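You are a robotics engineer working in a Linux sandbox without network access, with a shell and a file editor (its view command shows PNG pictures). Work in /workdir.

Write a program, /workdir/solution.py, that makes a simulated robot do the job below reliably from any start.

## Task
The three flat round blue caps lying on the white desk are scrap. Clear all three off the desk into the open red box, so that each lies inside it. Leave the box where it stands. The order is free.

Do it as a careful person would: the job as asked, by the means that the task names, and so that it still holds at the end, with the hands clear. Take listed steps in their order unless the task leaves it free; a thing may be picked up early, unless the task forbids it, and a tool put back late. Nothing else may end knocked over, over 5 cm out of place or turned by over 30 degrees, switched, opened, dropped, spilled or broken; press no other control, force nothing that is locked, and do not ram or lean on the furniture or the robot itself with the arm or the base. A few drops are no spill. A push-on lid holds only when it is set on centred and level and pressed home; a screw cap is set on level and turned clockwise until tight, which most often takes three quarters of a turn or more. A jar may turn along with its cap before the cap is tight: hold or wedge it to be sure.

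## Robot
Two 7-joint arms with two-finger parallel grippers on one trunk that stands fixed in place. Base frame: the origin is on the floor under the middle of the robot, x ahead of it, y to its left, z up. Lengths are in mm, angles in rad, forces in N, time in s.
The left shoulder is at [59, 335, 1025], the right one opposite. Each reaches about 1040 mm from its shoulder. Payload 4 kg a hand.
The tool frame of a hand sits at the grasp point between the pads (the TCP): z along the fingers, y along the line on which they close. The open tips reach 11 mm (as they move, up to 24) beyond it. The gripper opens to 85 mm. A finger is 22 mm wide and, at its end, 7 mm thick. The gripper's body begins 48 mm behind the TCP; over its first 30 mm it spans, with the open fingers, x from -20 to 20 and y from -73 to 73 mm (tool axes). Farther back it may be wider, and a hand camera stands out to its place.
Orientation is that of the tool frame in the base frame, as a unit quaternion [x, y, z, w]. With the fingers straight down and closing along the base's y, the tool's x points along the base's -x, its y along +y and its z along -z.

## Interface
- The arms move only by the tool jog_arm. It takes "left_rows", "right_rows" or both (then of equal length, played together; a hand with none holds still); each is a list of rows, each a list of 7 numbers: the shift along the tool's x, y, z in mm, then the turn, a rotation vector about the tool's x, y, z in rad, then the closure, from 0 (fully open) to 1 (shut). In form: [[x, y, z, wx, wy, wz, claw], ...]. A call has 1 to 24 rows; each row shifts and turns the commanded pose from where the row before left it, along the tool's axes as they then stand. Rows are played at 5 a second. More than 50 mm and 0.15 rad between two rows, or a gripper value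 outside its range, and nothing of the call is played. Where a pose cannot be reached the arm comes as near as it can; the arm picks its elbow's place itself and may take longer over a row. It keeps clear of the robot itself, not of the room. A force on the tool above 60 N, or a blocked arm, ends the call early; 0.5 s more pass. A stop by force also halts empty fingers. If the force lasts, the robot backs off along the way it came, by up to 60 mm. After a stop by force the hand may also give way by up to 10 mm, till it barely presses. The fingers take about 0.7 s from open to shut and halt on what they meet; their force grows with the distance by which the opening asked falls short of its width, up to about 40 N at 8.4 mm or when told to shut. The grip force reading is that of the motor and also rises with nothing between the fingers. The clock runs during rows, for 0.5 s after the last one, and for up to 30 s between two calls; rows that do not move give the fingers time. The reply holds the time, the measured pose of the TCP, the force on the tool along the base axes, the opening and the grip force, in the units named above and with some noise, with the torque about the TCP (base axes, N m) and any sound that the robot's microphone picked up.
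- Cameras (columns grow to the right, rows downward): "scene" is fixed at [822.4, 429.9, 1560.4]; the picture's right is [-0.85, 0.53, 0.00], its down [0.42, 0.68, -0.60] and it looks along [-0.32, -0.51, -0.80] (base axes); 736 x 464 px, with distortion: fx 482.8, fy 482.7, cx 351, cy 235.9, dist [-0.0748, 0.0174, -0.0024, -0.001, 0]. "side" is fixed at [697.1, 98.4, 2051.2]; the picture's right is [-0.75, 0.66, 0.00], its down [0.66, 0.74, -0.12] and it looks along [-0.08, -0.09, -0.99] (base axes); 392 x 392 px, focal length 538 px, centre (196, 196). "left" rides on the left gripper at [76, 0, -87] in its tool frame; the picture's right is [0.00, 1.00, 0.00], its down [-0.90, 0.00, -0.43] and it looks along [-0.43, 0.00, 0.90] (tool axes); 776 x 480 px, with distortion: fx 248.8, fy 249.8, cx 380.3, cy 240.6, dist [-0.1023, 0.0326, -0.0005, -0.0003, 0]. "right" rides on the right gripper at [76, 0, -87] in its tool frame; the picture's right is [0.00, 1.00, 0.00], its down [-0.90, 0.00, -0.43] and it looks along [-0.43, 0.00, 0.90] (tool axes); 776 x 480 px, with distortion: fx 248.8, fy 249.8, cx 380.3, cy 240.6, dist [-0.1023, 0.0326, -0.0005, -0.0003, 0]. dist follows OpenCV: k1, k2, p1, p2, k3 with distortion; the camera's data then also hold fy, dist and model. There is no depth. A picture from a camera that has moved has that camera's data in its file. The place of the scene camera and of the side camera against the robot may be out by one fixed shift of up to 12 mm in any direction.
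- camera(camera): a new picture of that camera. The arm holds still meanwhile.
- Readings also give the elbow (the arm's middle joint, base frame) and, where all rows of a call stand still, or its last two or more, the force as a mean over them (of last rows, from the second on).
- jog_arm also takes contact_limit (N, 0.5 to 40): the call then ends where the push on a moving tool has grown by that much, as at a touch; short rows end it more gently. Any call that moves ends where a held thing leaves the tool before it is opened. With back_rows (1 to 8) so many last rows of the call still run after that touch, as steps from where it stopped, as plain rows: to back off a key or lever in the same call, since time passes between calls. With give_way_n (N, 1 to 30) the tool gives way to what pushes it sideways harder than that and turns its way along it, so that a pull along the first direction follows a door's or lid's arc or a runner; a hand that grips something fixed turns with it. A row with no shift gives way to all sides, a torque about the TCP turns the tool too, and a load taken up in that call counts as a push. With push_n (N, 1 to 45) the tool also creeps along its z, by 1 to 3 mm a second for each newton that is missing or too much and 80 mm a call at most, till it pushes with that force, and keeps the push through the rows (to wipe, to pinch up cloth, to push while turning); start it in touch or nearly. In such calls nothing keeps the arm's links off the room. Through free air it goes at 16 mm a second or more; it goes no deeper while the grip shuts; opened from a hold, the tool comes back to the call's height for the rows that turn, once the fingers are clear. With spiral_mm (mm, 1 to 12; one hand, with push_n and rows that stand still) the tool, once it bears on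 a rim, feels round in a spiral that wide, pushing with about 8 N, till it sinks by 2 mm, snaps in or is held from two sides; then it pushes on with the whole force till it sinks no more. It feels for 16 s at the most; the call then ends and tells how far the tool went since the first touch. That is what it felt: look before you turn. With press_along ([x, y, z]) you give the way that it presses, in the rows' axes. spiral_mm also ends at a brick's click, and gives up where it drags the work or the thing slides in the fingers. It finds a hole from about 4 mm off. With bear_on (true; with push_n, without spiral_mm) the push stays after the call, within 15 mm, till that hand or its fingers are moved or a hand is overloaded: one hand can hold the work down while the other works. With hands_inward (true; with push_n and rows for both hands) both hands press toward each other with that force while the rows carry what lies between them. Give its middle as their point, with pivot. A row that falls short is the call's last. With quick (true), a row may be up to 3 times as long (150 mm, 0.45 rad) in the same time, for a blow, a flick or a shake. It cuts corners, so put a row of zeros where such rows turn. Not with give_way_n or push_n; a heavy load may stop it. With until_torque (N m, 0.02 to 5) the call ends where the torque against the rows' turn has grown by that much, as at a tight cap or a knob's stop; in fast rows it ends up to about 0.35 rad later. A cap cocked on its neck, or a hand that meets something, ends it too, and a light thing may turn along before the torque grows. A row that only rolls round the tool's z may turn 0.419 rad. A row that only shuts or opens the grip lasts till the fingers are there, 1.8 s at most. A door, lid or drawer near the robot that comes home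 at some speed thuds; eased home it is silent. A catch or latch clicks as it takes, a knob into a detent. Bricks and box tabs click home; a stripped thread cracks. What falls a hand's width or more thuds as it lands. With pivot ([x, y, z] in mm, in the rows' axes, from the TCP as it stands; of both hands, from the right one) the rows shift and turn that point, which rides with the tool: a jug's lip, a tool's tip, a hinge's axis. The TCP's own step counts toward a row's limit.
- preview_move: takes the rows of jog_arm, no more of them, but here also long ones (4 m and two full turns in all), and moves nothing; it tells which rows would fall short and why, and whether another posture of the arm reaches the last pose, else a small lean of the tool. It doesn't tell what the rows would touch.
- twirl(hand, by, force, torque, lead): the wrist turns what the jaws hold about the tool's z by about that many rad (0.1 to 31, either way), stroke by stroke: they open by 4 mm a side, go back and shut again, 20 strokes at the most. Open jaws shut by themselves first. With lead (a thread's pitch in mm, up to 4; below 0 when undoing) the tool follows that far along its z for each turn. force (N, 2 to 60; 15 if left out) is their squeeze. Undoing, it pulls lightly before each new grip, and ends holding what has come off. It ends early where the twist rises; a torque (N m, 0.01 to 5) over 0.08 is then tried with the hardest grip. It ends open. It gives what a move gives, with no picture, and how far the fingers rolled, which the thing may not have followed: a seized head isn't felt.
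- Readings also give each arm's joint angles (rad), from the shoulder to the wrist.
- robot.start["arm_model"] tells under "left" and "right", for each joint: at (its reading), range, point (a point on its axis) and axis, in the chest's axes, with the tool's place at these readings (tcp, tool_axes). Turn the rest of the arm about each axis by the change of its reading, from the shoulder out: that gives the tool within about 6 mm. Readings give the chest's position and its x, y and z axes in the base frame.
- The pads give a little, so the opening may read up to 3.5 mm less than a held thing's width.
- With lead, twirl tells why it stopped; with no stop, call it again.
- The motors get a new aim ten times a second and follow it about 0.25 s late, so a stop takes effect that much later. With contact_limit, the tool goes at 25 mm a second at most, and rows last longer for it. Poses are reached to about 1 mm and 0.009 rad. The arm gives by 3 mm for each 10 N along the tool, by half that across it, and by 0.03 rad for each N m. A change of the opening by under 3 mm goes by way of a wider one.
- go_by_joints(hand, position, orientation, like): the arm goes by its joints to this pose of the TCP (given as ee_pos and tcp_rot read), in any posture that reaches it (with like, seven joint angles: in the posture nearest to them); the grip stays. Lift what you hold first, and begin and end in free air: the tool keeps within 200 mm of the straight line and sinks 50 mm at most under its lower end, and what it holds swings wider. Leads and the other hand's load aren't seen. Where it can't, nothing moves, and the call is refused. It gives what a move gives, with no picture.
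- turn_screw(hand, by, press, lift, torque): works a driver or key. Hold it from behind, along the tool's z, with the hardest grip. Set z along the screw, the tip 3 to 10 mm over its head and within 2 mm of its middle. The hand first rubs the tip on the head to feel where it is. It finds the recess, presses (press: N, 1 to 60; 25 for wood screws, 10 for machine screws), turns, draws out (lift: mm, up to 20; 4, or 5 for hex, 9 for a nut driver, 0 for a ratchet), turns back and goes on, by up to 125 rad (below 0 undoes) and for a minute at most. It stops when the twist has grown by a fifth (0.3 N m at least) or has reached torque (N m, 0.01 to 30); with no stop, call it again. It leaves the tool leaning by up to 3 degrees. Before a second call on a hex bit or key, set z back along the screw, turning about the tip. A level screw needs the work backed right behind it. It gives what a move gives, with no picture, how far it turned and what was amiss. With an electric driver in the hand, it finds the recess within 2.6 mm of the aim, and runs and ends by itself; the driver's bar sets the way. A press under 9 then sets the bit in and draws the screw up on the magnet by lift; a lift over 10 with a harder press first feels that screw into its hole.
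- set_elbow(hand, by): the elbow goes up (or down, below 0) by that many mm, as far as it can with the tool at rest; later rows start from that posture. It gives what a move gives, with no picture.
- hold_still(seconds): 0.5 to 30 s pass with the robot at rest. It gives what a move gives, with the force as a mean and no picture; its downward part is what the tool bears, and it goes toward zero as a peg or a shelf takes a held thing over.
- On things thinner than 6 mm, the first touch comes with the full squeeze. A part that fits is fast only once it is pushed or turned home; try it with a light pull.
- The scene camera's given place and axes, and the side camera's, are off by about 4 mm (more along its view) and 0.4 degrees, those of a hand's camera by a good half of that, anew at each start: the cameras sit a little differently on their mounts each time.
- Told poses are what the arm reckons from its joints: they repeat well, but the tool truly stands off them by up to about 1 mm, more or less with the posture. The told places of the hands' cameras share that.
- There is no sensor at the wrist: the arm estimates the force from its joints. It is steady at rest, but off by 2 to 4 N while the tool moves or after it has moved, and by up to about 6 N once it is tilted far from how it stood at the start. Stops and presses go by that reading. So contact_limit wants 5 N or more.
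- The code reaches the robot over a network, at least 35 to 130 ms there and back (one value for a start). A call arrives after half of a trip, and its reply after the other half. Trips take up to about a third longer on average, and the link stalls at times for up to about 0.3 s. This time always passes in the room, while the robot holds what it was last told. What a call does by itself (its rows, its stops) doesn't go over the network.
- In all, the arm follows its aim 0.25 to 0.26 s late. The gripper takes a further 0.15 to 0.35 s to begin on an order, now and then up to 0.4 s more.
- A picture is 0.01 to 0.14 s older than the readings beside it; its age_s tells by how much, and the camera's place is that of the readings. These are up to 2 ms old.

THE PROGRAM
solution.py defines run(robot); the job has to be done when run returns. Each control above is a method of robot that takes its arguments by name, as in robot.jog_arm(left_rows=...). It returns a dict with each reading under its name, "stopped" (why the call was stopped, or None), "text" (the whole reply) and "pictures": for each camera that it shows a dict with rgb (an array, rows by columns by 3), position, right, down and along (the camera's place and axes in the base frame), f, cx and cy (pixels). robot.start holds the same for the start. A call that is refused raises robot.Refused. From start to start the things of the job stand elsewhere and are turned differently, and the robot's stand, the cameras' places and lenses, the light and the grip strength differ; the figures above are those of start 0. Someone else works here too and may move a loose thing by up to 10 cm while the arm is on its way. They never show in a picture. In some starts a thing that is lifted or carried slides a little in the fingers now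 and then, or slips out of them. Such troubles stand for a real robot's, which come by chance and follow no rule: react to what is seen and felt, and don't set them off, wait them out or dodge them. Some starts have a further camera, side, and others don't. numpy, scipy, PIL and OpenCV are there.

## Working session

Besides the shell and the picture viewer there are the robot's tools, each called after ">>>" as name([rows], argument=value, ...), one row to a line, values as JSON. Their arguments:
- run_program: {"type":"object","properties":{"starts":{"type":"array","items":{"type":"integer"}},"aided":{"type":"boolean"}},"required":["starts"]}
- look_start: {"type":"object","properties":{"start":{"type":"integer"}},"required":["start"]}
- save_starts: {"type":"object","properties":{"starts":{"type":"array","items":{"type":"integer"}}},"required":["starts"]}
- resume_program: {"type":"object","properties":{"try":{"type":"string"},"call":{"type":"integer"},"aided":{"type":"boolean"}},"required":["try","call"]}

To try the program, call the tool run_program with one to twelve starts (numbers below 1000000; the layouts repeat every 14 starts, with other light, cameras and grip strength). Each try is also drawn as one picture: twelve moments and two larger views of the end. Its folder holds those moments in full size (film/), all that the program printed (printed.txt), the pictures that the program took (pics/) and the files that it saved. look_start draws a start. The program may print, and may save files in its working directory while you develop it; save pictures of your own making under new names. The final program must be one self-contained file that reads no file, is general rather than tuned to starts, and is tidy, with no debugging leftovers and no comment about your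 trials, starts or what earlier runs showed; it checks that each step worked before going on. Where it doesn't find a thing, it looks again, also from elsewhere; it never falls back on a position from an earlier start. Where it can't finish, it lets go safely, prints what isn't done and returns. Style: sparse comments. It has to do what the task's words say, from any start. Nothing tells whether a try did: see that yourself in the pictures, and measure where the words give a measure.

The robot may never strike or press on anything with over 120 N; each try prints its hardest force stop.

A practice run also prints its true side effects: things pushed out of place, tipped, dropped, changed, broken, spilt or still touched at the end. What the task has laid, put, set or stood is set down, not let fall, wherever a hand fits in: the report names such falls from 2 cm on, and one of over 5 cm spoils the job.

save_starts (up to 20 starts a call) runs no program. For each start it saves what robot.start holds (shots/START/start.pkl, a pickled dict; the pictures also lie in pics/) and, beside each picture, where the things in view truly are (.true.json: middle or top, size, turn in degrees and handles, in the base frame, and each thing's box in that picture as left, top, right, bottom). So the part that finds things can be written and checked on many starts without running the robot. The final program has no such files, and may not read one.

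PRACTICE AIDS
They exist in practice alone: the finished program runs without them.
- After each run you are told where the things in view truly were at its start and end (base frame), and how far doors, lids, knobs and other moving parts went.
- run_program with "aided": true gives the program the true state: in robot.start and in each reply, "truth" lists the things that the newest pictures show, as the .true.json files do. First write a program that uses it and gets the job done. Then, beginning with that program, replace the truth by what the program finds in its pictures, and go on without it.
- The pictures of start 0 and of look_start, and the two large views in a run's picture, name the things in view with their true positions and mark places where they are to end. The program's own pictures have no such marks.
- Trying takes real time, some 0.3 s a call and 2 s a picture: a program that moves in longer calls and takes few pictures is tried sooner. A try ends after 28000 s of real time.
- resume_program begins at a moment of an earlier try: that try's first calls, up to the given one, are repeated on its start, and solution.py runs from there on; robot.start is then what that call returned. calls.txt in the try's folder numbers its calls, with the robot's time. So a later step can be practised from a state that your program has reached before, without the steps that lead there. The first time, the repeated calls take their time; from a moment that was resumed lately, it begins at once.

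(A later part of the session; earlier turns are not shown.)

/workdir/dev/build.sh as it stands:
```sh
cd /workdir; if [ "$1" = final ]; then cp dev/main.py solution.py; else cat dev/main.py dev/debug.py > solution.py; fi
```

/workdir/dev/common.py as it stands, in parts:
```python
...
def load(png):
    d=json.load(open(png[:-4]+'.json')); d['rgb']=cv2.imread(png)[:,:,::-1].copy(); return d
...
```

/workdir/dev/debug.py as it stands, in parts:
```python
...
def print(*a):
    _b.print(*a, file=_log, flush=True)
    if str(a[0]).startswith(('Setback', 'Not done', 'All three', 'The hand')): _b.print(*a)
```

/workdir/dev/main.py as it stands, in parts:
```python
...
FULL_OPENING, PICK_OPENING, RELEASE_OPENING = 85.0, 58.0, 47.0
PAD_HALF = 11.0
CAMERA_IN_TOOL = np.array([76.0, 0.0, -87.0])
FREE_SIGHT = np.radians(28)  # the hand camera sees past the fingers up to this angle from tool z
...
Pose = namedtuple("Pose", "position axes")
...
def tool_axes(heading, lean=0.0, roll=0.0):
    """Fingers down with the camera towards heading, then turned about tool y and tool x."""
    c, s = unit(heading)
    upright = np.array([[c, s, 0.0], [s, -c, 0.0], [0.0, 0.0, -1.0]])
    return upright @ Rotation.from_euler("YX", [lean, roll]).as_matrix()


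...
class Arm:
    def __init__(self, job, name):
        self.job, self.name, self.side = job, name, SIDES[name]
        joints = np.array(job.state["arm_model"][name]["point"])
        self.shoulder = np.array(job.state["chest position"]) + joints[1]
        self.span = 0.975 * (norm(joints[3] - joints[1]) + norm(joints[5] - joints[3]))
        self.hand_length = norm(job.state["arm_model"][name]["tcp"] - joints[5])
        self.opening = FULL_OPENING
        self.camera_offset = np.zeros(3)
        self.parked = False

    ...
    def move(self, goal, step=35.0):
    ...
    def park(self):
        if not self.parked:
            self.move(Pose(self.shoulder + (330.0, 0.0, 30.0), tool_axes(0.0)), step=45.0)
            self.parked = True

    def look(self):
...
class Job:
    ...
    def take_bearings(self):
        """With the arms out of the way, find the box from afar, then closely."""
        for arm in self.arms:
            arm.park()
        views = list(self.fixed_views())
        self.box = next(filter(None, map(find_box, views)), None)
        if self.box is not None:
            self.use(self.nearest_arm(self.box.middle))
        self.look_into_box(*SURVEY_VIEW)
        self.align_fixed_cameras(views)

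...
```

>>> run_program(starts=[6,8,9,10,11,13])

```text
start 6: the program ran to its end; ended at 124 s after 89 calls; force stops 0; side effects: none; picture: runs/006_start6/film.png
truly, at the start (base frame, mm): dispensed cylinder cap middle [670.0, -121.0, 764.0], turned -139.0 degrees; reject box middle [770.0, 50.0, 787.0], turned -90.0 degrees; stray cylinder cap middle [641.0, 123.0, 764.0], turned 104.0 degrees; cylinder cap middle [571.0, 154.0, 764.0], turned 142.0 degrees
truly, at the end (base frame, mm): dispensed cylinder cap middle [789.0, 15.0, 768.0], turned -105.0 degrees; reject box middle [770.0, 50.0, 787.0], turned -90.0 degrees; stray cylinder cap middle [790.0, 85.0, 768.0], turned 63.0 degrees; cylinder cap middle [759.0, 48.0, 768.0], turned 167.0 degrees; air shut-off valve middle [409.0, 762.0, 934.0], turned to 90.0 degrees (shut 0.0, open 90.0); pressure knob middle [342.0, 761.0, 934.0], turned to 90.0 degrees (shut -90.0, open 90.0)
truly, parts that move: air shut-off valve turns from 0 (shut) to 90 (open) degrees: 90 at the start, 90 to 90 on the way, 90 at the end; pressure knob turns from -90 (shut) to 90 (open) degrees: 90 at the start, 90 to 90 on the way, 90 at the end; enter key slides from 0 (shut) to 2 (open) mm: -0 at the start, -0 to -0 on the way, -0 at the end
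All three caps lie in the box.

start 8: the program ran to its end; ended at 133 s after 98 calls; force stops 0; side effects: none; picture: runs/006_start8/film.png
truly, at the start (base frame, mm): dispensed cylinder cap middle [593.0, -100.0, 764.0], turned -174.0 degrees; reject box middle [720.0, 0.0, 787.0], turned -90.0 degrees; stray cylinder cap middle [532.0, 172.0, 764.0], turned -178.0 degrees; cylinder cap middle [523.0, -12.0, 764.0], turned 121.0 degrees
truly, at the end (base frame, mm): dispensed cylinder cap middle [706.0, 30.0, 768.0], turned 170.0 degrees; reject box middle [720.0, 0.0, 787.0], turned -90.0 degrees; stray cylinder cap middle [736.0, 1.0, 768.0], turned 148.0 degrees; cylinder cap middle [704.0, -31.0, 768.0], turned 157.0 degrees
truly, parts that move: air shut-off valve turns from 0 (shut) to 90 (open) degrees: 90 at the start, 90 to 90 on the way, 90 at the end; emergency stop slides from 0 (shut) to 7 (open) mm: 0 at the start, 0 to 0 on the way, 0 at the end; pressure knob turns from -90 (shut) to 90 (open) degrees: 90 at the start, 90 to 90 on the way, 90 at the end
Setback: the cap is no longer where it was seen
All three caps lie in the box.

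start 9: the program ran to its end; ended at 114 s after 88 calls; force stops 0; side effects: none; picture: runs/006_start9/film.png
truly, at the start (base frame, mm): dispensed cylinder cap middle [624.0, -195.0, 764.0], turned -139.0 degrees; reject box middle [663.0, -67.0, 787.0], turned 86.0 degrees; stray cylinder cap middle [521.0, 124.0, 764.0], turned 44.0 degrees; cylinder cap middle [528.0, -74.0, 764.0], turned 55.0 degrees; network plug middle [832.0, -254.0, 774.0], turned -94.0 degrees
truly, at the end (base frame, mm): dispensed cylinder cap middle [681.0, -70.0, 768.0], turned 173.0 degrees; reject box middle [663.0, -67.0, 787.0], turned 86.0 degrees; stray cylinder cap middle [645.0, -97.0, 768.0], turned -5.0 degrees; cylinder cap middle [649.0, -38.0, 768.0], turned 22.0 degrees; air shut-off valve middle [359.0, 662.0, 934.0], turned to 90.0 degrees (shut 0.0, open 90.0); emergency stop middle [444.0, 648.0, 888.0], slid to 0.0 (shut 0.0, open 7.0); pressure knob middle [292.0, 661.0, 934.0], turned to 90.0 degrees (shut -90.0, open 90.0); stopper switch middle [444.0, 704.0, 870.0], turned to 0.0 degrees (shut 0.0, open 60.0); belt selector middle [515.0, 701.0, 870.0], turned to 0.0 degrees (shut -50.0, open 50.0); main switch middle [648.0, 650.0, 869.0], turned to 90.0 degrees (shut 0.0, open 90.0); reset key middle [584.0, 695.0, 865.0], slid to -0.0 (shut 0.0, open 3.0)
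truly, parts that move: air shut-off valve turns from 0 (shut) to 90 (open) degrees: 90 at the start, 90 to 90 on the way, 90 at the end; emergency stop slides from 0 (shut) to 7 (open) mm: 0 at the start, 0 to 0 on the way, 0 at the end; pressure knob turns from -90 (shut) to 90 (open) degrees: 90 at the start, 90 to 90 on the way, 90 at the end; stopper switch turns from 0 (shut) to 60 (open) degrees: 0 at the start, 0 to 0 on the way, 0 at the end; belt selector turns from -50 (shut) to 50 (open) degrees: 0 at the start, 0 to 0 on the way, 0 at the end; main switch turns from 0 (shut) to 90 (open) degrees: 90 at the start, 90 to 90 on the way, 90 at the end; reset key slides from 0 (shut) to 3 (open) mm: -0 at the start, -0 to -0 on the way, -0 at the end; enter key slides from 0 (shut) to 2 (open) mm: -0 at the start, -0 to -0 on the way, -0 at the end
All three caps lie in the box.

start 10: the program ran to its end; ended at 84 s after 70 calls; force stops 0; side effects: none; picture: runs/006_start10/film.png
truly, at the start (base frame, mm): dispensed cylinder cap middle [528.0, 7.0, 764.0], turned 110.0 degrees; reject box middle [679.0, 46.0, 787.0], turned -48.0 degrees; stray cylinder cap middle [588.0, 208.0, 764.0], turned 92.0 degrees; cylinder cap middle [542.0, -133.0, 764.0], turned -118.0 degrees; network plug middle [832.0, -154.0, 774.0], turned -94.0 degrees
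truly, at the end (base frame, mm): dispensed cylinder cap middle [528.0, 7.0, 764.0], turned 110.0 degrees; reject box middle [679.0, 46.0, 787.0], turned -48.0 degrees; stray cylinder cap middle [589.0, 208.0, 764.0], turned 92.0 degrees; cylinder cap middle [542.0, -133.0, 764.0], turned -118.0 degrees
Setback: the left hand did not get where it was sent (out of reach)
Setback: the left hand did not get where it was sent (out of reach)
Setback: the left hand did not get where it was sent (out of reach)
Setback: the left hand did not get where it was sent (out of reach)
Setback: the left hand did not get where it was sent (out of reach)
Setback: the left hand did not get where it was sent (out of reach)
Setback: the left hand did not get where it was sent (out of reach)
Setback: the left hand did not get where it was sent (out of reach)
Setback: the left hand did not get where it was sent (out of reach)
Setback: the left hand did not get where it was sent (out of reach)
Setback: the left hand did not get where it was sent (out of reach)
Setback: the left hand did not get where it was sent (out of reach)
Setback: the left hand did not get where it was sent (out of reach)
Setback: the left hand did not get where it was sent (out of reach)
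Not done: 0 of 3 caps seen in the box, 3 on the desk.

start 11: the program ran to its end; ended at 110 s after 87 calls; force stops 0; side effects: none; picture: runs/006_start11/film.png
truly, at the start (base frame, mm): dispensed cylinder cap middle [582.0, -45.0, 764.0], turned 98.0 degrees; reject box middle [720.0, 50.0, 787.0], turned -90.0 degrees; stray cylinder cap middle [559.0, 181.0, 764.0], turned -72.0 degrees; cylinder cap middle [621.0, 172.0, 764.0], turned 8.0 degrees
truly, at the end (base frame, mm): dispensed cylinder cap middle [739.0, 45.0, 768.0], turned 133.0 degrees; reject box middle [720.0, 50.0, 787.0], turned -90.0 degrees; stray cylinder cap middle [705.0, 17.0, 768.0], turned -56.0 degrees; cylinder cap middle [705.0, 77.0, 768.0], turned 25.0 degrees; air shut-off valve middle [359.0, 762.0, 934.0], turned to 90.0 degrees (shut 0.0, open 90.0); emergency stop middle [444.0, 748.0, 888.0], slid to 0.0 (shut 0.0, open 7.0)
truly, parts that move: air shut-off valve turns from 0 (shut) to 90 (open) degrees: 90 at the start, 90 to 90 on the way, 90 at the end; emergency stop slides from 0 (shut) to 7 (open) mm: 0 at the start, 0 to 0 on the way, 0 at the end
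All three caps lie in the box.

start 13: the program ran to its end; ended at 141 s after 99 calls; force stops 0; side effects: none; picture: runs/006_start13/film.png
truly, at the start (base frame, mm): dispensed cylinder cap middle [682.0, -144.0, 764.0], turned 129.0 degrees; reject box middle [726.0, -23.0, 787.0], turned -97.0 degrees; stray cylinder cap middle [622.0, 118.0, 764.0], turned 124.0 degrees; cylinder cap middle [611.0, -206.0, 764.0], turned -135.0 degrees
truly, at the end (base frame, mm): dispensed cylinder cap middle [709.0, -21.0, 768.0], turned 107.0 degrees; reject box middle [726.0, -23.0, 787.0], turned -97.0 degrees; stray cylinder cap middle [743.0, -51.0, 768.0], turned 78.0 degrees; cylinder cap middle [750.0, 8.0, 768.0], turned -153.0 degrees; air shut-off valve middle [409.0, 662.0, 934.0], turned to 90.0 degrees (shut 0.0, open 90.0); pressure knob middle [342.0, 661.0, 934.0], turned to 90.0 degrees (shut -90.0, open 90.0); emergency stop middle [494.0, 648.0, 888.0], slid to 0.0 (shut 0.0, open 7.0); stopper switch middle [494.0, 704.0, 870.0], turned to 0.0 degrees (shut 0.0, open 60.0); belt selector middle [565.0, 701.0, 870.0], turned to 0.0 degrees (shut -50.0, open 50.0)
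truly, parts that move: air shut-off valve turns from 0 (shut) to 90 (open) degrees: 90 at the start, 90 to 90 on the way, 90 at the end; pressure knob turns from -90 (shut) to 90 (open) degrees: 90 at the start, 90 to 90 on the way, 90 at the end; emergency stop slides from 0 (shut) to 7 (open) mm: 0 at the start, 0 to 0 on the way, 0 at the end; stopper switch turns from 0 (shut) to 60 (open) degrees: 0 at the start, 0 to 0 on the way, 0 at the end; belt selector turns from -50 (shut) to 50 (open) degrees: 0 at the start, 0 to 0 on the way, 0 at the end; enter key slides from 0 (shut) to 2 (open) mm: -0 at the start, -0 to -0 on the way, -0 at the end
Setback: the cap is no longer where it was seen
All three caps lie in the box.
```

```bash
cd /workdir && dev/lg runs/006_start10/log.txt | head -50; sed -n 1,40p runs/006_start10/calls.txt | cut -c1-260
```

```text
  t=6.2 left rows=25  p=[392.8,326.0,1054.2] w=85.0 F=[1.7,-1.5,1.9] q4=1.785 
  t=12.3 right rows=25  p=[388.8,-334.9,1054.8] w=85.0 F=[0.5,-0.4,-0.4] q4=1.761 
    box [672.3,50.6,-48.0,756.2]
  t=15.7 left rows=9  p=[604.1,82.8,928.1] w=85.0 F=[-1.9,-1.2,2.2] q4=1.096 
    box [678.0,46.5,-47.8,756.2]
    adopt [678.0,46.5,-47.8,756.2] cam [0.0,0.0,0.0]
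    box [672.3,50.5,-48.0,756.2]
    box [670.3,48.4,-47.7,756.2]
  t=16.9 left rows=1  p=[604.5,81.9,929.5] w=85.0 F=[-0.5,-1.0,1.7] q4=1.093 
  t=17.7 left rows=1  p=[606.7,82.5,929.0] w=85.0 F=[-1.3,-0.4,0.7] q4=1.094 
Setback: the left hand did not get where it was sent (out of reach)
  t=19.0 left rows=1  p=[606.8,82.4,929.0] w=58.5 F=[-1.0,-0.5,0.4] q4=1.094 
  t=19.7 left rows=1  p=[607.6,81.9,929.3] w=58.5 F=[-0.9,-0.4,0.0] q4=1.089 
Setback: the left hand did not get where it was sent (out of reach)
  t=20.5 left rows=1  p=[607.6,81.9,929.1] w=58.5 F=[-0.4,-0.6,-0.2] q4=1.089 
  t=21.3 left rows=1  p=[609.1,82.0,929.1] w=58.5 F=[-1.0,0.0,0.7] q4=1.084 
Setback: the left hand did not get where it was sent (out of reach)
  t=22.0 left rows=1  p=[609.1,82.1,929.0] w=58.5 F=[-0.8,-0.2,0.6] q4=1.084 
  t=22.8 left rows=1  p=[610.1,81.5,928.9] w=58.5 F=[-1.0,0.1,0.1] q4=1.077 
Setback: the left hand did not get where it was sent (out of reach)
  t=23.6 left rows=1  p=[610.1,81.5,929.0] w=58.5 F=[-0.8,-0.1,-0.1] q4=1.077 
  t=24.3 left rows=1  p=[610.1,81.5,929.1] w=58.5 F=[-0.7,-0.1,-0.2] q4=1.077 
Setback: the left hand did not get where it was sent (out of reach)
  t=25.1 left rows=1  p=[610.1,81.5,929.0] w=58.5 F=[-0.7,-0.1,-0.1] q4=1.077 
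  t=25.9 left rows=1  p=[610.3,81.7,930.2] w=58.5 F=[-0.1,0.0,-0.1] q4=1.082 
Setback: the left hand did not get where it was sent (out of reach)
  t=26.6 left rows=1  p=[610.2,81.6,930.2] w=58.5 F=[0.0,0.0,-0.1] q4=1.08 
  t=27.4 left rows=1  p=[609.6,81.0,929.3] w=58.5 F=[0.1,-1.1,0.9] q4=1.082 
    box [677.9,46.5,-47.8,756.2]
    adopt [677.9,46.5,-47.8,756.2] cam [0.0,0.0,0.0]
    caps desk [[538.8,-134.9],[525.4,7.3],[586.5,209.8]] box []
    caps desk [[537.6,-134.2],[524.9,7.9],[589.1,209.7]] box []
CHOOSE left [538.8,-134.9]
  t=30.2 left rows=6  p=[608.4,79.3,928.7] w=58.5 F=[-0.4,-1.1,1.3] q4=1.087 
  t=31.0 left rows=6  p=[607.3,77.6,928.9] w=58.5 F=[-0.1,0.0,1.0] q4=1.091 
Setback: the left hand did not get where it was sent (out of reach)
  t=31.8 left rows=1  p=[607.9,78.8,929.0] w=58.5 F=[0.1,-0.7,0.7] q4=1.089 
    box [677.6,46.2,132.2,756.0]
    adopt [677.6,46.2,132.2,756.0] cam [0.0,0.0,0.0]
    caps desk [[538.3,-135.1],[525.2,7.0],[586.1,209.4]] box []
    caps desk [[537.5,-134.2],[524.9,7.9],[588.9,210.0]] box []
CHOOSE left [525.2,7.0]
  t=35.4 left rows=5  p=[462.1,49.5,888.5] w=58.5 F=[0.3,-0.1,1.4] q4=1.628 
    caps desk [[526.4,7.7],[587.3,210.5]] box []
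PICK [526.4,7.7] cost 0.0 h -34.0 lean 0.0
  t=36.7 left rows=3  p=[484.4,37.0,877.2] w=58.5 F=[0.0,-1.2,1.4] q4=1.541 
  t=37.4 left rows=2  p=[487.1,35.9,876.3] w=58.5 F=[-0.2,-0.8,1.6] q4=1.532 
Setback: the left hand did not get where it was sent (out of reach)
  t=38.9 left rows=4  p=[599.6,77.6,924.7] w=58.5 F=[-0.5,-1.0,0.5] q4=1.121 
  t=39.7 left rows=1  p=[603.2,78.6,925.7] w=58.5 F=[-0.1,-0.5,1.5] q4=1.105 
1 5.4 s jog_arm
2 6.2 s jog_arm
3 11.6 s jog_arm
4 12.3 s jog_arm
5 12.4 s camera
6 12.5 s camera
7 15.7 s jog_arm
8 15.8 s camera
9 16.9 s jog_arm
10 17.7 s jog_arm
11 19.0 s jog_arm
12 19.7 s jog_arm
13 20.5 s jog_arm
14 21.3 s jog_arm
15 22.0 s jog_arm
16 22.8 s jog_arm
17 23.6 s jog_arm
18 24.3 s jog_arm
19 25.1 s jog_arm
20 25.9 s jog_arm
21 26.6 s jog_arm
22 27.4 s jog_arm
23 27.4 s camera
24 27.7 s camera
25 30.2 s jog_arm
26 31.0 s jog_arm
27 31.8 s jog_arm
28 31.8 s camera
29 32.2 s camera
30 35.4 s jog_arm
31 35.5 s camera
32 36.7 s jog_arm
33 37.4 s jog_arm
34 38.9 s jog_arm
35 39.7 s jog_arm
36 40.4 s jog_arm
37 41.2 s jog_arm
38 41.9 s jog_arm
39 42.7 s jog_arm
40 42.8 s camera
```

```bash
cd /workdir && python3 - <<'E'
import pickle,numpy as np
np.set_printoptions(linewidth=200,suppress=True)
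for i in range(14):
    s=pickle.load(open(f'shots/{i}/start.pkl','rb'))
    print(i,s['left_joint angles'],s['right_joint angles'],s['left_ee_pos'],s['right_ee_pos'],s['chest position'])
s=pickle.load(open(f'shots/10/start.pkl','rb'))
for k,v in s['arm_model']['left'].items(): print(k,v)
for k,v in s['arm_model']['right'].items(): print(k,v)
E
cat > solution.py <<'E'
import numpy as np
def run(robot):
    s=robot.start
    print(s['text'])
    for rows in ([[0,-100,0,0,0,0,0.3]], [[0,-20,0,0,0,0,0.3]], [[20,0,0,0,0,0,0.3]], [[-20,0,0,0,0,0,0.3]], [[0,20,0,0,0,0,0.3]]):
        print(rows, robot.preview_move(left_rows=rows)['text'])
    print(robot.jog_arm(left_rows=[[0,-30,0,0,0,0,0.3]]*3)['text'])
E
```

```text
0 [-0.138, 0.297, -0.412, 1.456, 0.12, 1.41, 2.868] [-0.192, 0.293, -0.82, 1.415, 0.213, 1.524, 2.524] [476.9, 261.3, 1069.6] [426.2, -172.9, 1106.0] [-0.0, 0.1, 1024.7]
1 [0.14, 0.335, -0.524, 1.304, 0.164, 1.545, 2.499] [-0.211, 0.281, -0.831, 1.381, 0.208, 1.566, 2.541] [443.0, 123.4, 1106.6] [424.9, -177.8, 1121.0] [-0.0, 0.1, 1024.8]
2 [-0.089, 0.515, -0.719, 1.306, 0.333, 1.44, 2.538] [-0.215, 0.293, -0.838, 1.435, 0.215, 1.51, 2.525] [515.3, 172.1, 1044.5] [425.3, -175.7, 1101.5] [-0.1, 0.0, 1025.0]
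3 [0.115, 0.319, -0.517, 1.367, 0.157, 1.496, 2.519] [-0.274, 0.517, -0.925, 1.354, 0.408, 1.466, 2.513] [440.4, 133.4, 1093.2] [503.7, -204.3, 1053.5] [0.0, 0.0, 1024.9]
4 [0.147, 0.295, -0.414, 1.501, 0.119, 1.374, 2.574] [-0.689, 0.564, -1.321, 1.559, 0.55, 1.449, 2.477] [435.1, 146.5, 1057.0] [465.5, -280.4, 1039.4] [0.1, 0.0, 1024.9]
5 [-0.112, 0.194, -0.578, 1.461, 0.105, 1.518, 2.679] [0.021, 0.377, -0.672, 1.485, 0.237, 1.361, 2.433] [414.1, 198.8, 1113.2] [441.5, -128.9, 1044.4] [-0.1, 0.0, 1024.7]
6 [0.026, 0.19, -0.408, 1.532, 0.075, 1.435, 2.704] [-0.033, 0.333, -0.693, 1.438, 0.213, 1.445, 2.482] [416.1, 195.3, 1086.8] [436.3, -145.6, 1076.1] [0.1, 0.1, 1024.9]
7 [-0.433, 0.499, -1.03, 1.449, 0.426, 1.435, 2.543] [-0.265, 0.316, -0.918, 1.457, 0.25, 1.491, 2.491] [488.1, 238.8, 1046.8] [425.0, -175.9, 1093.2] [-0.0, -0.0, 1024.9]
8 [0.133, 0.271, -0.428, 1.36, 0.112, 1.532, 2.59] [-0.23, 0.264, -0.822, 1.379, 0.192, 1.58, 2.567] [434.5, 150.8, 1110.5] [421.2, -185.3, 1127.1] [-0.1, -0.0, 1024.8]
9 [0.225, 0.346, -0.442, 1.229, 0.147, 1.599, 2.501] [-0.415, 0.555, -1.103, 1.422, 0.494, 1.459, 2.464] [445.9, 111.5, 1121.7] [495.1, -225.0, 1044.1] [-0.1, 0.1, 1024.7]
10 [2.452, -0.649, 1.646, 1.501, 0.648, 1.58, 2.363] [-0.316, 0.529, -0.976, 1.382, 0.435, 1.454, 2.496] [480.6, 254.2, 1061.6] [501.5, -209.8, 1047.4] [-0.1, -0.0, 1024.9]
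11 [-0.209, 0.257, -0.422, 1.485, 0.103, 1.421, 2.927] [0.124, 0.318, -0.522, 1.264, 0.155, 1.6, 2.524] [463.3, 283.4, 1077.2] [440.1, -133.0, 1125.8] [-0.0, 0.1, 1024.9]
12 [0.084, 0.202, -0.375, 1.447, 0.075, 1.504, 2.684] [-0.361, 0.344, -1.042, 1.515, 0.298, 1.452, 2.45] [421.5, 184.7, 1108.0] [422.1, -182.0, 1077.9] [-0.0, 0.1, 1024.8]
13 [-0.351, 0.393, -1.084, 1.543, 0.349, 1.417, 2.388] [-0.318, 0.485, -0.927, 1.365, 0.386, 1.477, 2.55] [425.8, 173.7, 1060.1] [497.8, -219.5, 1063.0] [-0.0, 0.2, 1024.8]
at [2.45201, -0.64961, 1.64532, 1.50029, 0.64822, 1.57987, 2.363]
range [[-3.05433, 3.05433], [-2.19911, 2.19911], [-3.05433, 3.05433], [0.03491, 2.53073], [-3.05433, 3.05433], [-2.04204, 2.04204], [-3.05433, 3.05433]]
point [[60.0, 330.0, -128.4], [63.4, 325.9, 0.0], [165.7, 401.9, 167.5], [260.2, 479.3, 338.9], [404.9, 329.2, 345.1], [480.1, 254.6, 346.2], [480.3, 254.4, 178.8]]
axis [[0.0, 0.0, -1.0], [0.6362, -0.7715, 0.0], [0.4667, 0.3848, 0.7963], [0.5653, 0.5627, -0.6032], [0.7114, -0.7027, 0.0111], [0.7028, 0.7114, 0.0006], [0.0018, -0.0009, -1.0]]
slides [False, False, False, False, False, False, False]
tcp [480.6, 254.2, 36.7]
tool_axes [[-1.0, 0.0008, -0.0018], [0.0008, 1.0, -0.0009], [0.0018, -0.0009, -1.0]]
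at [-0.31573, 0.52901, -0.97634, 1.38195, 0.43529, 1.45368, 2.49669]
range [[-3.05433, 3.05433], [-2.19911, 2.19911], [-3.05433, 3.05433], [0.03491, 2.53073], [-3.05433, 3.05433], [-2.04204, 2.04204], [-3.05433, 3.05433]]
point [[60.0, -330.0, -128.4], [58.3, -335.1, 0.0], [157.3, -374.1, 181.6], [255.0, -402.3, 365.9], [417.3, -273.2, 344.5], [501.3, -209.8, 332.2], [501.5, -209.7, 164.8]]
axis [[0.0, 0.0, 1.0], [0.3106, 0.9506, 0.0], [-0.4798, 0.1568, -0.8633], [-0.5059, 0.7544, 0.4182], [-0.7942, -0.5966, 0.1156], [-0.6007, 0.7995, -0.0007], [-0.0014, -0.0002, 1.0]]
slides [False, False, False, False, False, False, False]
tcp [501.7, -209.6, 22.7]
tool_axes [[-1.0, 0.0005, -0.0014], [0.0005, 1.0, 0.0002], [0.0014, 0.0002, -1.0]]
```

>>> resume_program(try="runs/006_start10", call=26)

```text
start 10: the program ran to its end; ended at 33 s after 6 calls; force stops 0; side effects: none; picture: runs/007_start10/film.png
truly, at the start (base frame, mm): dispensed cylinder cap middle [528.0, 7.0, 764.0], turned 110.0 degrees; reject box middle [679.0, 46.0, 787.0], turned -48.0 degrees; stray cylinder cap middle [588.0, 208.0, 764.0], turned 92.0 degrees; cylinder cap middle [542.0, -133.0, 764.0], turned -118.0 degrees; network plug middle [832.0, -154.0, 774.0], turned -94.0 degrees
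truly, at the end (base frame, mm): dispensed cylinder cap middle [528.0, 7.0, 764.0], turned 110.0 degrees; reject box middle [679.0, 46.0, 787.0], turned -48.0 degrees; stray cylinder cap middle [588.0, 208.0, 764.0], turned 92.0 degrees; cylinder cap middle [542.0, -133.0, 764.0], turned -118.0 degrees; network cable middle [810.0, 115.0, 750.0]; network plug middle [832.0, -154.0, 774.0], turned -94.0 degrees
clock: 31.0
left_ee_pos: [607.3, 77.7, 928.9]
left_tcp_rot: [0.978, -0.209, 0.004, 0.005]
left_contact_force: [-0.1, 0.0, 1.0]
left_wrist_torque: [-0.06, 0.03, 0.09]
left_gripper_width: 58.5
left_grasp_force: 0.0
left_joint angles: [3.063, -1.164, 1.658, 1.091, 1.168, 1.67, -0.595]
left_elbow: [444.1, 347.9, 1197.0]
left hand out of reach, approached as far as the arm can: row 1 (row 1: joint 1 at its end (1 is at the shoulder); short by 32.0 mm and 0.052 rad)
right_ee_pos: [388.5, -334.8, 1054.8]
right_tcp_rot: [1.0, 0.001, 0.0, 0.0]
right_contact_force: [1.2, -2.7, -0.2]
right_wrist_torque: [0.34, 0.36, 0.08]
right_gripper_width: 85.0
right_grasp_force: 0.0
right_joint angles: [-0.36, 0.073, -0.365, 1.761, 0.028, 1.312, -0.012]
right_elbow: [85.0, -345.0, 1445.0]
left joints allow a turn about the tool's z of: [3.665, -2.443]
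chest position: [-0.1, -0.0, 1024.9]
chest axes: [[1.0, 0.0, 0.0], [0.0, 1.0, 0.0], [0.0, 0.0, 1.0]]
[[0, -100, 0, 0, 0, 0, 0.3]] every row is in reach
[[0, -20, 0, 0, 0, 0, 0.3]] every row is in reach
[[20, 0, 0, 0, 0, 0, 0.3]] left hand would fall short: row 1 (row 1: joint 1 at its end (1 is at the shoulder); short by 19.0 mm and 0.0 rad; another posture of the arm reaches the last pose)
[[-20, 0, 0, 0, 0, 0, 0.3]] every row is in reach
[[0, 20, 0, 0, 0, 0, 0.3]] left hand would fall short: row 1 (row 1: joint 1 at its end (1 is at the shoulder); short by 19.0 mm and 0.0 rad; another posture of the arm reaches the last pose)
clock: 33.0
left_ee_pos: [643.3, 160.0, 927.6]
left_tcp_rot: [0.978, -0.209, 0.004, 0.005]
left_contact_force: [-0.9, -0.7, 0.6]
left_wrist_torque: [-0.05, -0.3, -0.02]
left_gripper_width: 59.3
left_grasp_force: 0.0
left_joint angles: [2.927, -1.175, 1.655, 1.063, 1.18, 1.679, -0.435]
left_elbow: [439.1, 400.2, 1193.1]
right_ee_pos: [388.5, -334.8, 1054.8]
right_tcp_rot: [1.0, 0.001, 0.0, 0.0]
right_contact_force: [0.9, -1.5, -0.6]
right_wrist_torque: [0.15, 0.35, 0.0]
right_gripper_width: 85.0
right_grasp_force: 0.0
right_joint angles: [-0.36, 0.073, -0.365, 1.761, 0.028, 1.312, -0.012]
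right_elbow: [85.0, -345.0, 1445.0]
left joints allow a turn about the tool's z of: [3.491, -2.793]
chest position: [-0.1, -0.0, 1024.9]
chest axes: [[1.0, 0.0, 0.0], [0.0, 1.0, 0.0], [0.0, 0.0, 1.0]]
```

```bash
cd /workdir && python3 - <<'E'
s=open('dev/main.py').read()
def rep(a,b,n=1):
    global s
    assert s.count(a)==n,(a,s.count(a))
    s=s.replace(a,b)
rep('''        self.opening = FULL_OPENING
        self.camera_offset''','''        self.rest_pose = Pose(self.shoulder + (330.0, 0.0, 30.0), tool_axes(0.0))
        self.opening = FULL_OPENING
        self.camera_offset''')
rep('''            self.move(Pose(self.shoulder + (330.0, 0.0, 30.0), tool_axes(0.0)), step=45.0)
            self.parked = True
''','''            self.move(self.rest_pose, step=45.0)
            self.parked = True

    def unwind(self):
        """Change to the plain elbow-up posture, in which no joint is near its end."""
        position, axes = self.rest_pose
        try:
            self.job.state.update(self.job.robot.go_by_joints(
                hand=self.name, position=position.tolist(),
                orientation=Rotation.from_matrix(axes).as_quat().tolist(), like=REST_JOINTS))
        except self.job.robot.Refused as refusal:
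            print(f"The {self.name} arm keeps its posture:", refusal)
''')
rep('''CAMERA_IN_TOOL =''','''REST_JOINTS = [0.0, 0.1, 0.0, 1.75, 0.0, 1.3, 0.0]
CAMERA_IN_TOOL =''')
rep('''        for arm in self.arms:
            arm.park()
        views''','''        for arm in self.arms:
            arm.unwind()
            arm.park()
        views''')
open('dev/main.py','w').write(s)
E
cat dev/main.py > solution.py; cat >> solution.py <<'E'

def run(robot):
    job=Job(robot)
    for a in job.arms:
        a.unwind(); st=job.state
        print(a.name, st['clock'], st.get('stopped'), st[a.name+'_ee_pos'], st[a.name+'_joint angles'], st[a.name+'_elbow'])
E
```

```text
(no output)
```

>>> run_program(starts=[10,4,0,13])

```text
start 10: the program ran to its end; ended at 16 s after 2 calls; force stops 0; side effects: none; picture: runs/008_start10/film.png
truly, at the start (base frame, mm): dispensed cylinder cap middle [528.0, 7.0, 764.0], turned 110.0 degrees; reject box middle [679.0, 46.0, 787.0], turned -48.0 degrees; stray cylinder cap middle [588.0, 208.0, 764.0], turned 92.0 degrees; cylinder cap middle [542.0, -133.0, 764.0], turned -118.0 degrees; network plug middle [832.0, -154.0, 774.0], turned -94.0 degrees
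truly, at the end (base frame, mm): dispensed cylinder cap middle [528.0, 7.0, 764.0], turned 110.0 degrees; reject box middle [679.0, 46.0, 787.0], turned -48.0 degrees; stray cylinder cap middle [588.0, 208.0, 764.0], turned 92.0 degrees; cylinder cap middle [542.0, -133.0, 764.0], turned -118.0 degrees
left 7.6 None [393.3, 326.1, 1054.9] [0.073, 0.068, 0.07, 1.761, -0.003, 1.314, -0.003] [90.1, 332.9, 1445.0]
right 15.5 None [388.3, -335.4, 1054.4] [-0.099, 0.061, -0.084, 1.77, 0.005, 1.311, 0.016] [84.2, -337.9, 1444.9]

start 4: the program ran to its end; ended at 16 s after 2 calls; force stops 0; side effects: none; picture: runs/008_start4/film.png
truly, at the start (base frame, mm): dispensed cylinder cap middle [729.0, 87.0, 764.0], turned 25.0 degrees; reject box middle [588.0, -48.0, 787.0], turned 0.0 degrees; stray cylinder cap middle [675.0, -160.0, 764.0], turned -24.0 degrees; cylinder cap middle [525.0, -142.0, 764.0], turned 49.0 degrees
truly, at the end (base frame, mm): dispensed cylinder cap middle [729.0, 87.0, 764.0], turned 25.0 degrees; reject box middle [588.0, -48.0, 787.0], turned 0.0 degrees; stray cylinder cap middle [675.0, -160.0, 764.0], turned -24.0 degrees; cylinder cap middle [525.0, -142.0, 764.0], turned 49.0 degrees; emergency stop middle [444.0, 648.0, 888.0], slid to 0.0 (shut 0.0, open 7.0); stopper switch middle [444.0, 704.0, 870.0], turned to 0.0 degrees (shut 0.0, open 60.0); belt selector middle [515.0, 701.0, 870.0], turned to 0.0 degrees (shut -50.0, open 50.0); main switch middle [648.0, 650.0, 869.0], turned to 90.0 degrees (shut 0.0, open 90.0); reset key middle [584.0, 695.0, 865.0], slid to -0.0 (shut 0.0, open 3.0)
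truly, parts that move: emergency stop slides from 0 (shut) to 7 (open) mm: 0 at the start, 0 to 0 on the way, 0 at the end; stopper switch turns from 0 (shut) to 60 (open) degrees: 0 at the start, 0 to 0 on the way, 0 at the end; belt selector turns from -50 (shut) to 50 (open) degrees: 0 at the start, 0 to 0 on the way, 0 at the end; main switch turns from 0 (shut) to 90 (open) degrees: 90 at the start, 90 to 90 on the way, 90 at the end; reset key slides from 0 (shut) to 3 (open) mm: -0 at the start, -0 to -0 on the way, -0 at the end
left 8.2 None [391.5, 335.1, 1055.0] [0.014, 0.066, 0.037, 1.763, -0.002, 1.316, 0.028] [88.0, 335.1, 1445.0]
right 16.0 None [387.0, -334.5, 1055.1] [-0.127, 0.059, -0.117, 1.772, 0.007, 1.312, 0.009] [83.0, -338.1, 1444.9]

start 0: the program ran to its end; ended at 17 s after 2 calls; force stops 0; side effects: none; picture: runs/008_start0/film.png
truly, at the start (base frame, mm): dispensed cylinder cap middle [631.0, -82.0, 764.0], turned 123.0 degrees; reject box middle [770.0, 50.0, 787.0], turned -90.0 degrees; stray cylinder cap middle [742.0, 164.0, 764.0], turned 68.0 degrees; cylinder cap middle [776.0, -93.0, 764.0], turned -140.0 degrees
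truly, at the end (base frame, mm): dispensed cylinder cap middle [631.0, -82.0, 764.0], turned 123.0 degrees; reject box middle [770.0, 50.0, 787.0], turned -90.0 degrees; stray cylinder cap middle [742.0, 164.0, 764.0], turned 68.0 degrees; cylinder cap middle [776.0, -93.0, 764.0], turned -140.0 degrees; air shut-off valve middle [409.0, 762.0, 934.0], turned to 90.0 degrees (shut 0.0, open 90.0)
truly, parts that move: air shut-off valve turns from 0 (shut) to 90 (open) degrees: 90 at the start, 90 to 90 on the way, 90 at the end
left 9.0 None [389.3, 336.0, 1054.9] [-0.016, 0.061, 0.0, 1.77, 0.005, 1.312, 0.016] [85.0, 335.9, 1445.1]
right 17.0 None [389.0, -334.7, 1054.4] [-0.129, 0.065, -0.115, 1.768, 0.003, 1.311, 0.01] [85.1, -339.2, 1444.9]

start 13: the program ran to its end; ended at 16 s after 2 calls; force stops 0; side effects: none; picture: runs/008_start13/film.png
truly, at the start (base frame, mm): dispensed cylinder cap middle [682.0, -144.0, 764.0], turned 129.0 degrees; reject box middle [726.0, -23.0, 787.0], turned -97.0 degrees; stray cylinder cap middle [622.0, 118.0, 764.0], turned 124.0 degrees; cylinder cap middle [611.0, -206.0, 764.0], turned -135.0 degrees
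truly, at the end (base frame, mm): dispensed cylinder cap middle [682.0, -144.0, 764.0], turned 129.0 degrees; reject box middle [726.0, -23.0, 787.0], turned -97.0 degrees; stray cylinder cap middle [622.0, 118.0, 764.0], turned 124.0 degrees; cylinder cap middle [611.0, -206.0, 764.0], turned -135.0 degrees; air shut-off valve middle [409.0, 662.0, 934.0], turned to 90.0 degrees (shut 0.0, open 90.0); pressure knob middle [342.0, 661.0, 934.0], turned to 90.0 degrees (shut -90.0, open 90.0); emergency stop middle [494.0, 648.0, 888.0], slid to 0.0 (shut 0.0, open 7.0); stopper switch middle [494.0, 704.0, 870.0], turned to 0.0 degrees (shut 0.0, open 60.0); belt selector middle [565.0, 701.0, 870.0], turned to 0.0 degrees (shut -50.0, open 50.0)
truly, parts that move: air shut-off valve turns from 0 (shut) to 90 (open) degrees: 90 at the start, 90 to 90 on the way, 90 at the end; pressure knob turns from -90 (shut) to 90 (open) degrees: 90 at the start, 90 to 90 on the way, 90 at the end; emergency stop slides from 0 (shut) to 7 (open) mm: 0 at the start, 0 to 0 on the way, 0 at the end; stopper switch turns from 0 (shut) to 60 (open) degrees: 0 at the start, 0 to 0 on the way, 0 at the end; belt selector turns from -50 (shut) to 50 (open) degrees: 0 at the start, 0 to 0 on the way, 0 at the end
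left 7.6 None [388.5, 335.3, 1055.1] [-0.129, 0.058, -0.117, 1.772, 0.009, 1.307, 0.016] [82.9, 337.9, 1445.1]
right 15.7 None [388.5, -335.2, 1054.8] [-0.106, 0.061, -0.094, 1.77, 0.009, 1.311, 0.012] [83.9, -337.9, 1444.8]
```

```bash
cd /workdir && sed -i 's/self.shoulder + (330.0, 0.0, 30.0)/self.shoulder + (360.0, 0.0, 30.0)/; s/REST_JOINTS = .*/REST_JOINTS = [0.0, 0.15, 0.0, 1.7, 0.0, 1.3, 0.0]/' dev/main.py && sh dev/build.sh
```

```text
(no output)
```

>>> run_program(starts=[10,14,15,16,17,18])

```text
start 10: the program ran to its end; ended at 122 s after 87 calls; force stops 0; side effects: none; picture: runs/009_start10/film.png
truly, at the start (base frame, mm): dispensed cylinder cap middle [528.0, 7.0, 764.0], turned 110.0 degrees; reject box middle [679.0, 46.0, 787.0], turned -48.0 degrees; stray cylinder cap middle [588.0, 208.0, 764.0], turned 92.0 degrees; cylinder cap middle [542.0, -133.0, 764.0], turned -118.0 degrees; network plug middle [832.0, -154.0, 774.0], turned -94.0 degrees
truly, at the end (base frame, mm): dispensed cylinder cap middle [648.0, 55.0, 768.0], turned -174.0 degrees; reject box middle [679.0, 46.0, 787.0], turned -48.0 degrees; stray cylinder cap middle [686.0, 14.0, 768.0], turned 146.0 degrees; cylinder cap middle [692.0, 58.0, 768.0], turned -33.0 degrees
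All three caps lie in the box.

start 14: the program ran to its end; ended at 130 s after 90 calls; force stops 0; side effects: none; picture: runs/009_start14/film.png
truly, at the start (base frame, mm): dispensed cylinder cap middle [631.0, -82.0, 764.0], turned 123.0 degrees; reject box middle [770.0, 50.0, 787.0], turned -90.0 degrees; stray cylinder cap middle [742.0, 164.0, 764.0], turned 68.0 degrees; cylinder cap middle [776.0, -93.0, 764.0], turned -140.0 degrees
truly, at the end (base frame, mm): dispensed cylinder cap middle [792.0, 20.0, 768.0], turned 161.0 degrees; reject box middle [770.0, 50.0, 787.0], turned -90.0 degrees; stray cylinder cap middle [759.0, 52.0, 768.0], turned 152.0 degrees; cylinder cap middle [788.0, 85.0, 768.0], turned -165.0 degrees
truly, parts that move: air shut-off valve turns from 0 (shut) to 90 (open) degrees: 90 at the start, 90 to 90 on the way, 90 at the end; pressure knob turns from -90 (shut) to 90 (open) degrees: 90 at the start, 90 to 90 on the way, 90 at the end; enter key slides from 0 (shut) to 2 (open) mm: -0 at the start, -0 to -0 on the way, -0 at the end; laptop lid turns from 0 (shut) to 130 (open) degrees: 112 at the start, 112 to 112 on the way, 112 at the end
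All three caps lie in the box.

start 15: the program ran to its end; ended at 139 s after 92 calls; force stops 0; side effects: none; picture: runs/009_start15/film.png
truly, at the start (base frame, mm): dispensed cylinder cap middle [731.0, -139.0, 764.0], turned -63.0 degrees; reject box middle [667.0, 51.0, 787.0], turned 94.0 degrees; stray cylinder cap middle [529.0, 61.0, 764.0], turned 85.0 degrees; cylinder cap middle [610.0, -182.0, 764.0], turned 25.0 degrees
truly, at the end (base frame, mm): dispensed cylinder cap middle [648.0, 77.0, 768.0], turned -75.0 degrees; reject box middle [667.0, 51.0, 787.0], turned 94.0 degrees; stray cylinder cap middle [653.0, 19.0, 768.0], turned 127.0 degrees; cylinder cap middle [686.0, 55.0, 768.0], turned 72.0 degrees
truly, parts that move: emergency stop slides from 0 (shut) to 7 (open) mm: 0 at the start, 0 to 0 on the way, 0 at the end; enter key slides from 0 (shut) to 2 (open) mm: -0 at the start, -0 to -0 on the way, -0 at the end; laptop lid turns from 0 (shut) to 130 (open) degrees: 112 at the start, 112 to 112 on the way, 112 at the end; pressure knob turns from -90 (shut) to 90 (open) degrees: 90 at the start, 90 to 90 on the way, 90 at the end
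All three caps lie in the box.

start 16: the program ran to its end; ended at 126 s after 91 calls; force stops 0; side effects: none; picture: runs/009_start16/film.png
truly, at the start (base frame, mm): dispensed cylinder cap middle [521.0, -118.0, 764.0], turned 83.0 degrees; reject box middle [720.0, 0.0, 787.0], turned -90.0 degrees; stray cylinder cap middle [635.0, 142.0, 764.0], turned -104.0 degrees; cylinder cap middle [713.0, -154.0, 764.0], turned -7.0 degrees; network plug middle [832.0, -204.0, 774.0], turned -94.0 degrees
truly, at the end (base frame, mm): dispensed cylinder cap middle [704.0, 23.0, 768.0], turned 57.0 degrees; reject box middle [720.0, 0.0, 787.0], turned -90.0 degrees; stray cylinder cap middle [710.0, -32.0, 768.0], turned -85.0 degrees; cylinder cap middle [739.0, -4.0, 768.0], turned -22.0 degrees
truly, parts that move: emergency stop slides from 0 (shut) to 7 (open) mm: 0 at the start, 0 to 0 on the way, 0 at the end; air shut-off valve turns from 0 (shut) to 90 (open) degrees: 90 at the start, 90 to 90 on the way, 90 at the end; enter key slides from 0 (shut) to 2 (open) mm: -0 at the start, -0 to -0 on the way, -0 at the end; laptop lid turns from 0 (shut) to 130 (open) degrees: 112 at the start, 112 to 112 on the way, 112 at the end; pressure knob turns from -90 (shut) to 90 (open) degrees: 90 at the start, 90 to 90 on the way, 90 at the end
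All three caps lie in the box.

start 17: the program ran to its end; ended at 123 s after 88 calls; force stops 0; side effects: none; picture: runs/009_start17/film.png
truly, at the start (base frame, mm): dispensed cylinder cap middle [644.0, 120.0, 764.0], turned -110.0 degrees; reject box middle [748.0, -78.0, 787.0], turned 78.0 degrees; stray cylinder cap middle [576.0, -36.0, 764.0], turned -54.0 degrees; cylinder cap middle [591.0, -165.0, 764.0], turned 117.0 degrees
truly, at the end (base frame, mm): dispensed cylinder cap middle [757.0, -115.0, 768.0], turned -161.0 degrees; reject box middle [748.0, -78.0, 787.0], turned 78.0 degrees; stray cylinder cap middle [732.0, -75.0, 768.0], turned -95.0 degrees; cylinder cap middle [776.0, -49.0, 768.0], turned 91.0 degrees; air shut-off valve middle [409.0, 712.0, 934.0], turned to 90.0 degrees (shut 0.0, open 90.0); pressure knob middle [342.0, 711.0, 934.0], turned to 90.0 degrees (shut -90.0, open 90.0); emergency stop middle [494.0, 698.0, 888.0], slid to 0.0 (shut 0.0, open 7.0)
truly, parts that move: air shut-off valve turns from 0 (shut) to 90 (open) degrees: 90 at the start, 90 to 90 on the way, 90 at the end; pressure knob turns from -90 (shut) to 90 (open) degrees: 90 at the start, 90 to 90 on the way, 90 at the end; emergency stop slides from 0 (shut) to 7 (open) mm: 0 at the start, 0 to 0 on the way, 0 at the end; enter key slides from 0 (shut) to 2 (open) mm: -0 at the start, -0 to -0 on the way, -0 at the end; laptop lid turns from 0 (shut) to 130 (open) degrees: 112 at the start, 112 to 112 on the way, 112 at the end
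All three caps lie in the box.

start 18: the program ran to its end; ended at 146 s after 100 calls; force stops 0; side effects: none; picture: runs/009_start18/film.png
truly, at the start (base frame, mm): dispensed cylinder cap middle [729.0, 87.0, 764.0], turned 25.0 degrees; reject box middle [588.0, -48.0, 787.0], turned 0.0 degrees; stray cylinder cap middle [675.0, -160.0, 764.0], turned -24.0 degrees; cylinder cap middle [525.0, -142.0, 764.0], turned 49.0 degrees
truly, at the end (base frame, mm): dispensed cylinder cap middle [587.0, -67.0, 768.0], turned -45.0 degrees; reject box middle [588.0, -48.0, 787.0], turned 0.0 degrees; stray cylinder cap middle [561.0, -30.0, 768.0], turned 53.0 degrees; cylinder cap middle [618.0, -31.0, 768.0], turned 78.0 degrees; air shut-off valve middle [358.0, 662.0, 934.0], turned to 90.0 degrees (shut 0.0, open 90.0); emergency stop middle [444.0, 648.0, 888.0], slid to 0.0 (shut 0.0, open 7.0); pressure knob middle [291.0, 661.0, 934.0], turned to 90.0 degrees (shut -90.0, open 90.0); stopper switch middle [444.0, 704.0, 870.0], turned to 0.0 degrees (shut 0.0, open 60.0); belt selector middle [515.0, 701.0, 870.0], turned to 0.0 degrees (shut -50.0, open 50.0); main switch middle [648.0, 650.0, 869.0], turned to 90.0 degrees (shut 0.0, open 90.0); reset key middle [584.0, 695.0, 865.0], slid to -0.0 (shut 0.0, open 3.0)
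truly, parts that move: air shut-off valve turns from 0 (shut) to 90 (open) degrees: 90 at the start, 90 to 90 on the way, 90 at the end; emergency stop slides from 0 (shut) to 7 (open) mm: 0 at the start, 0 to 0 on the way, 0 at the end; pressure knob turns from -90 (shut) to 90 (open) degrees: 90 at the start, 90 to 90 on the way, 90 at the end; stopper switch turns from 0 (shut) to 60 (open) degrees: 0 at the start, 0 to 0 on the way, 0 at the end; belt selector turns from -50 (shut) to 50 (open) degrees: 0 at the start, 0 to 0 on the way, 0 at the end; main switch turns from 0 (shut) to 90 (open) degrees: 90 at the start, 90 to 90 on the way, 90 at the end; reset key slides from 0 (shut) to 3 (open) mm: -0 at the start, -0 to -0 on the way, -0 at the end; cap pusher slides from 0 (shut) to 80 (open) mm: 0 at the start, 0 to 0 on the way, 0 at the end
Setback: the cap is no longer where it was seen
All three caps lie in the box.
```

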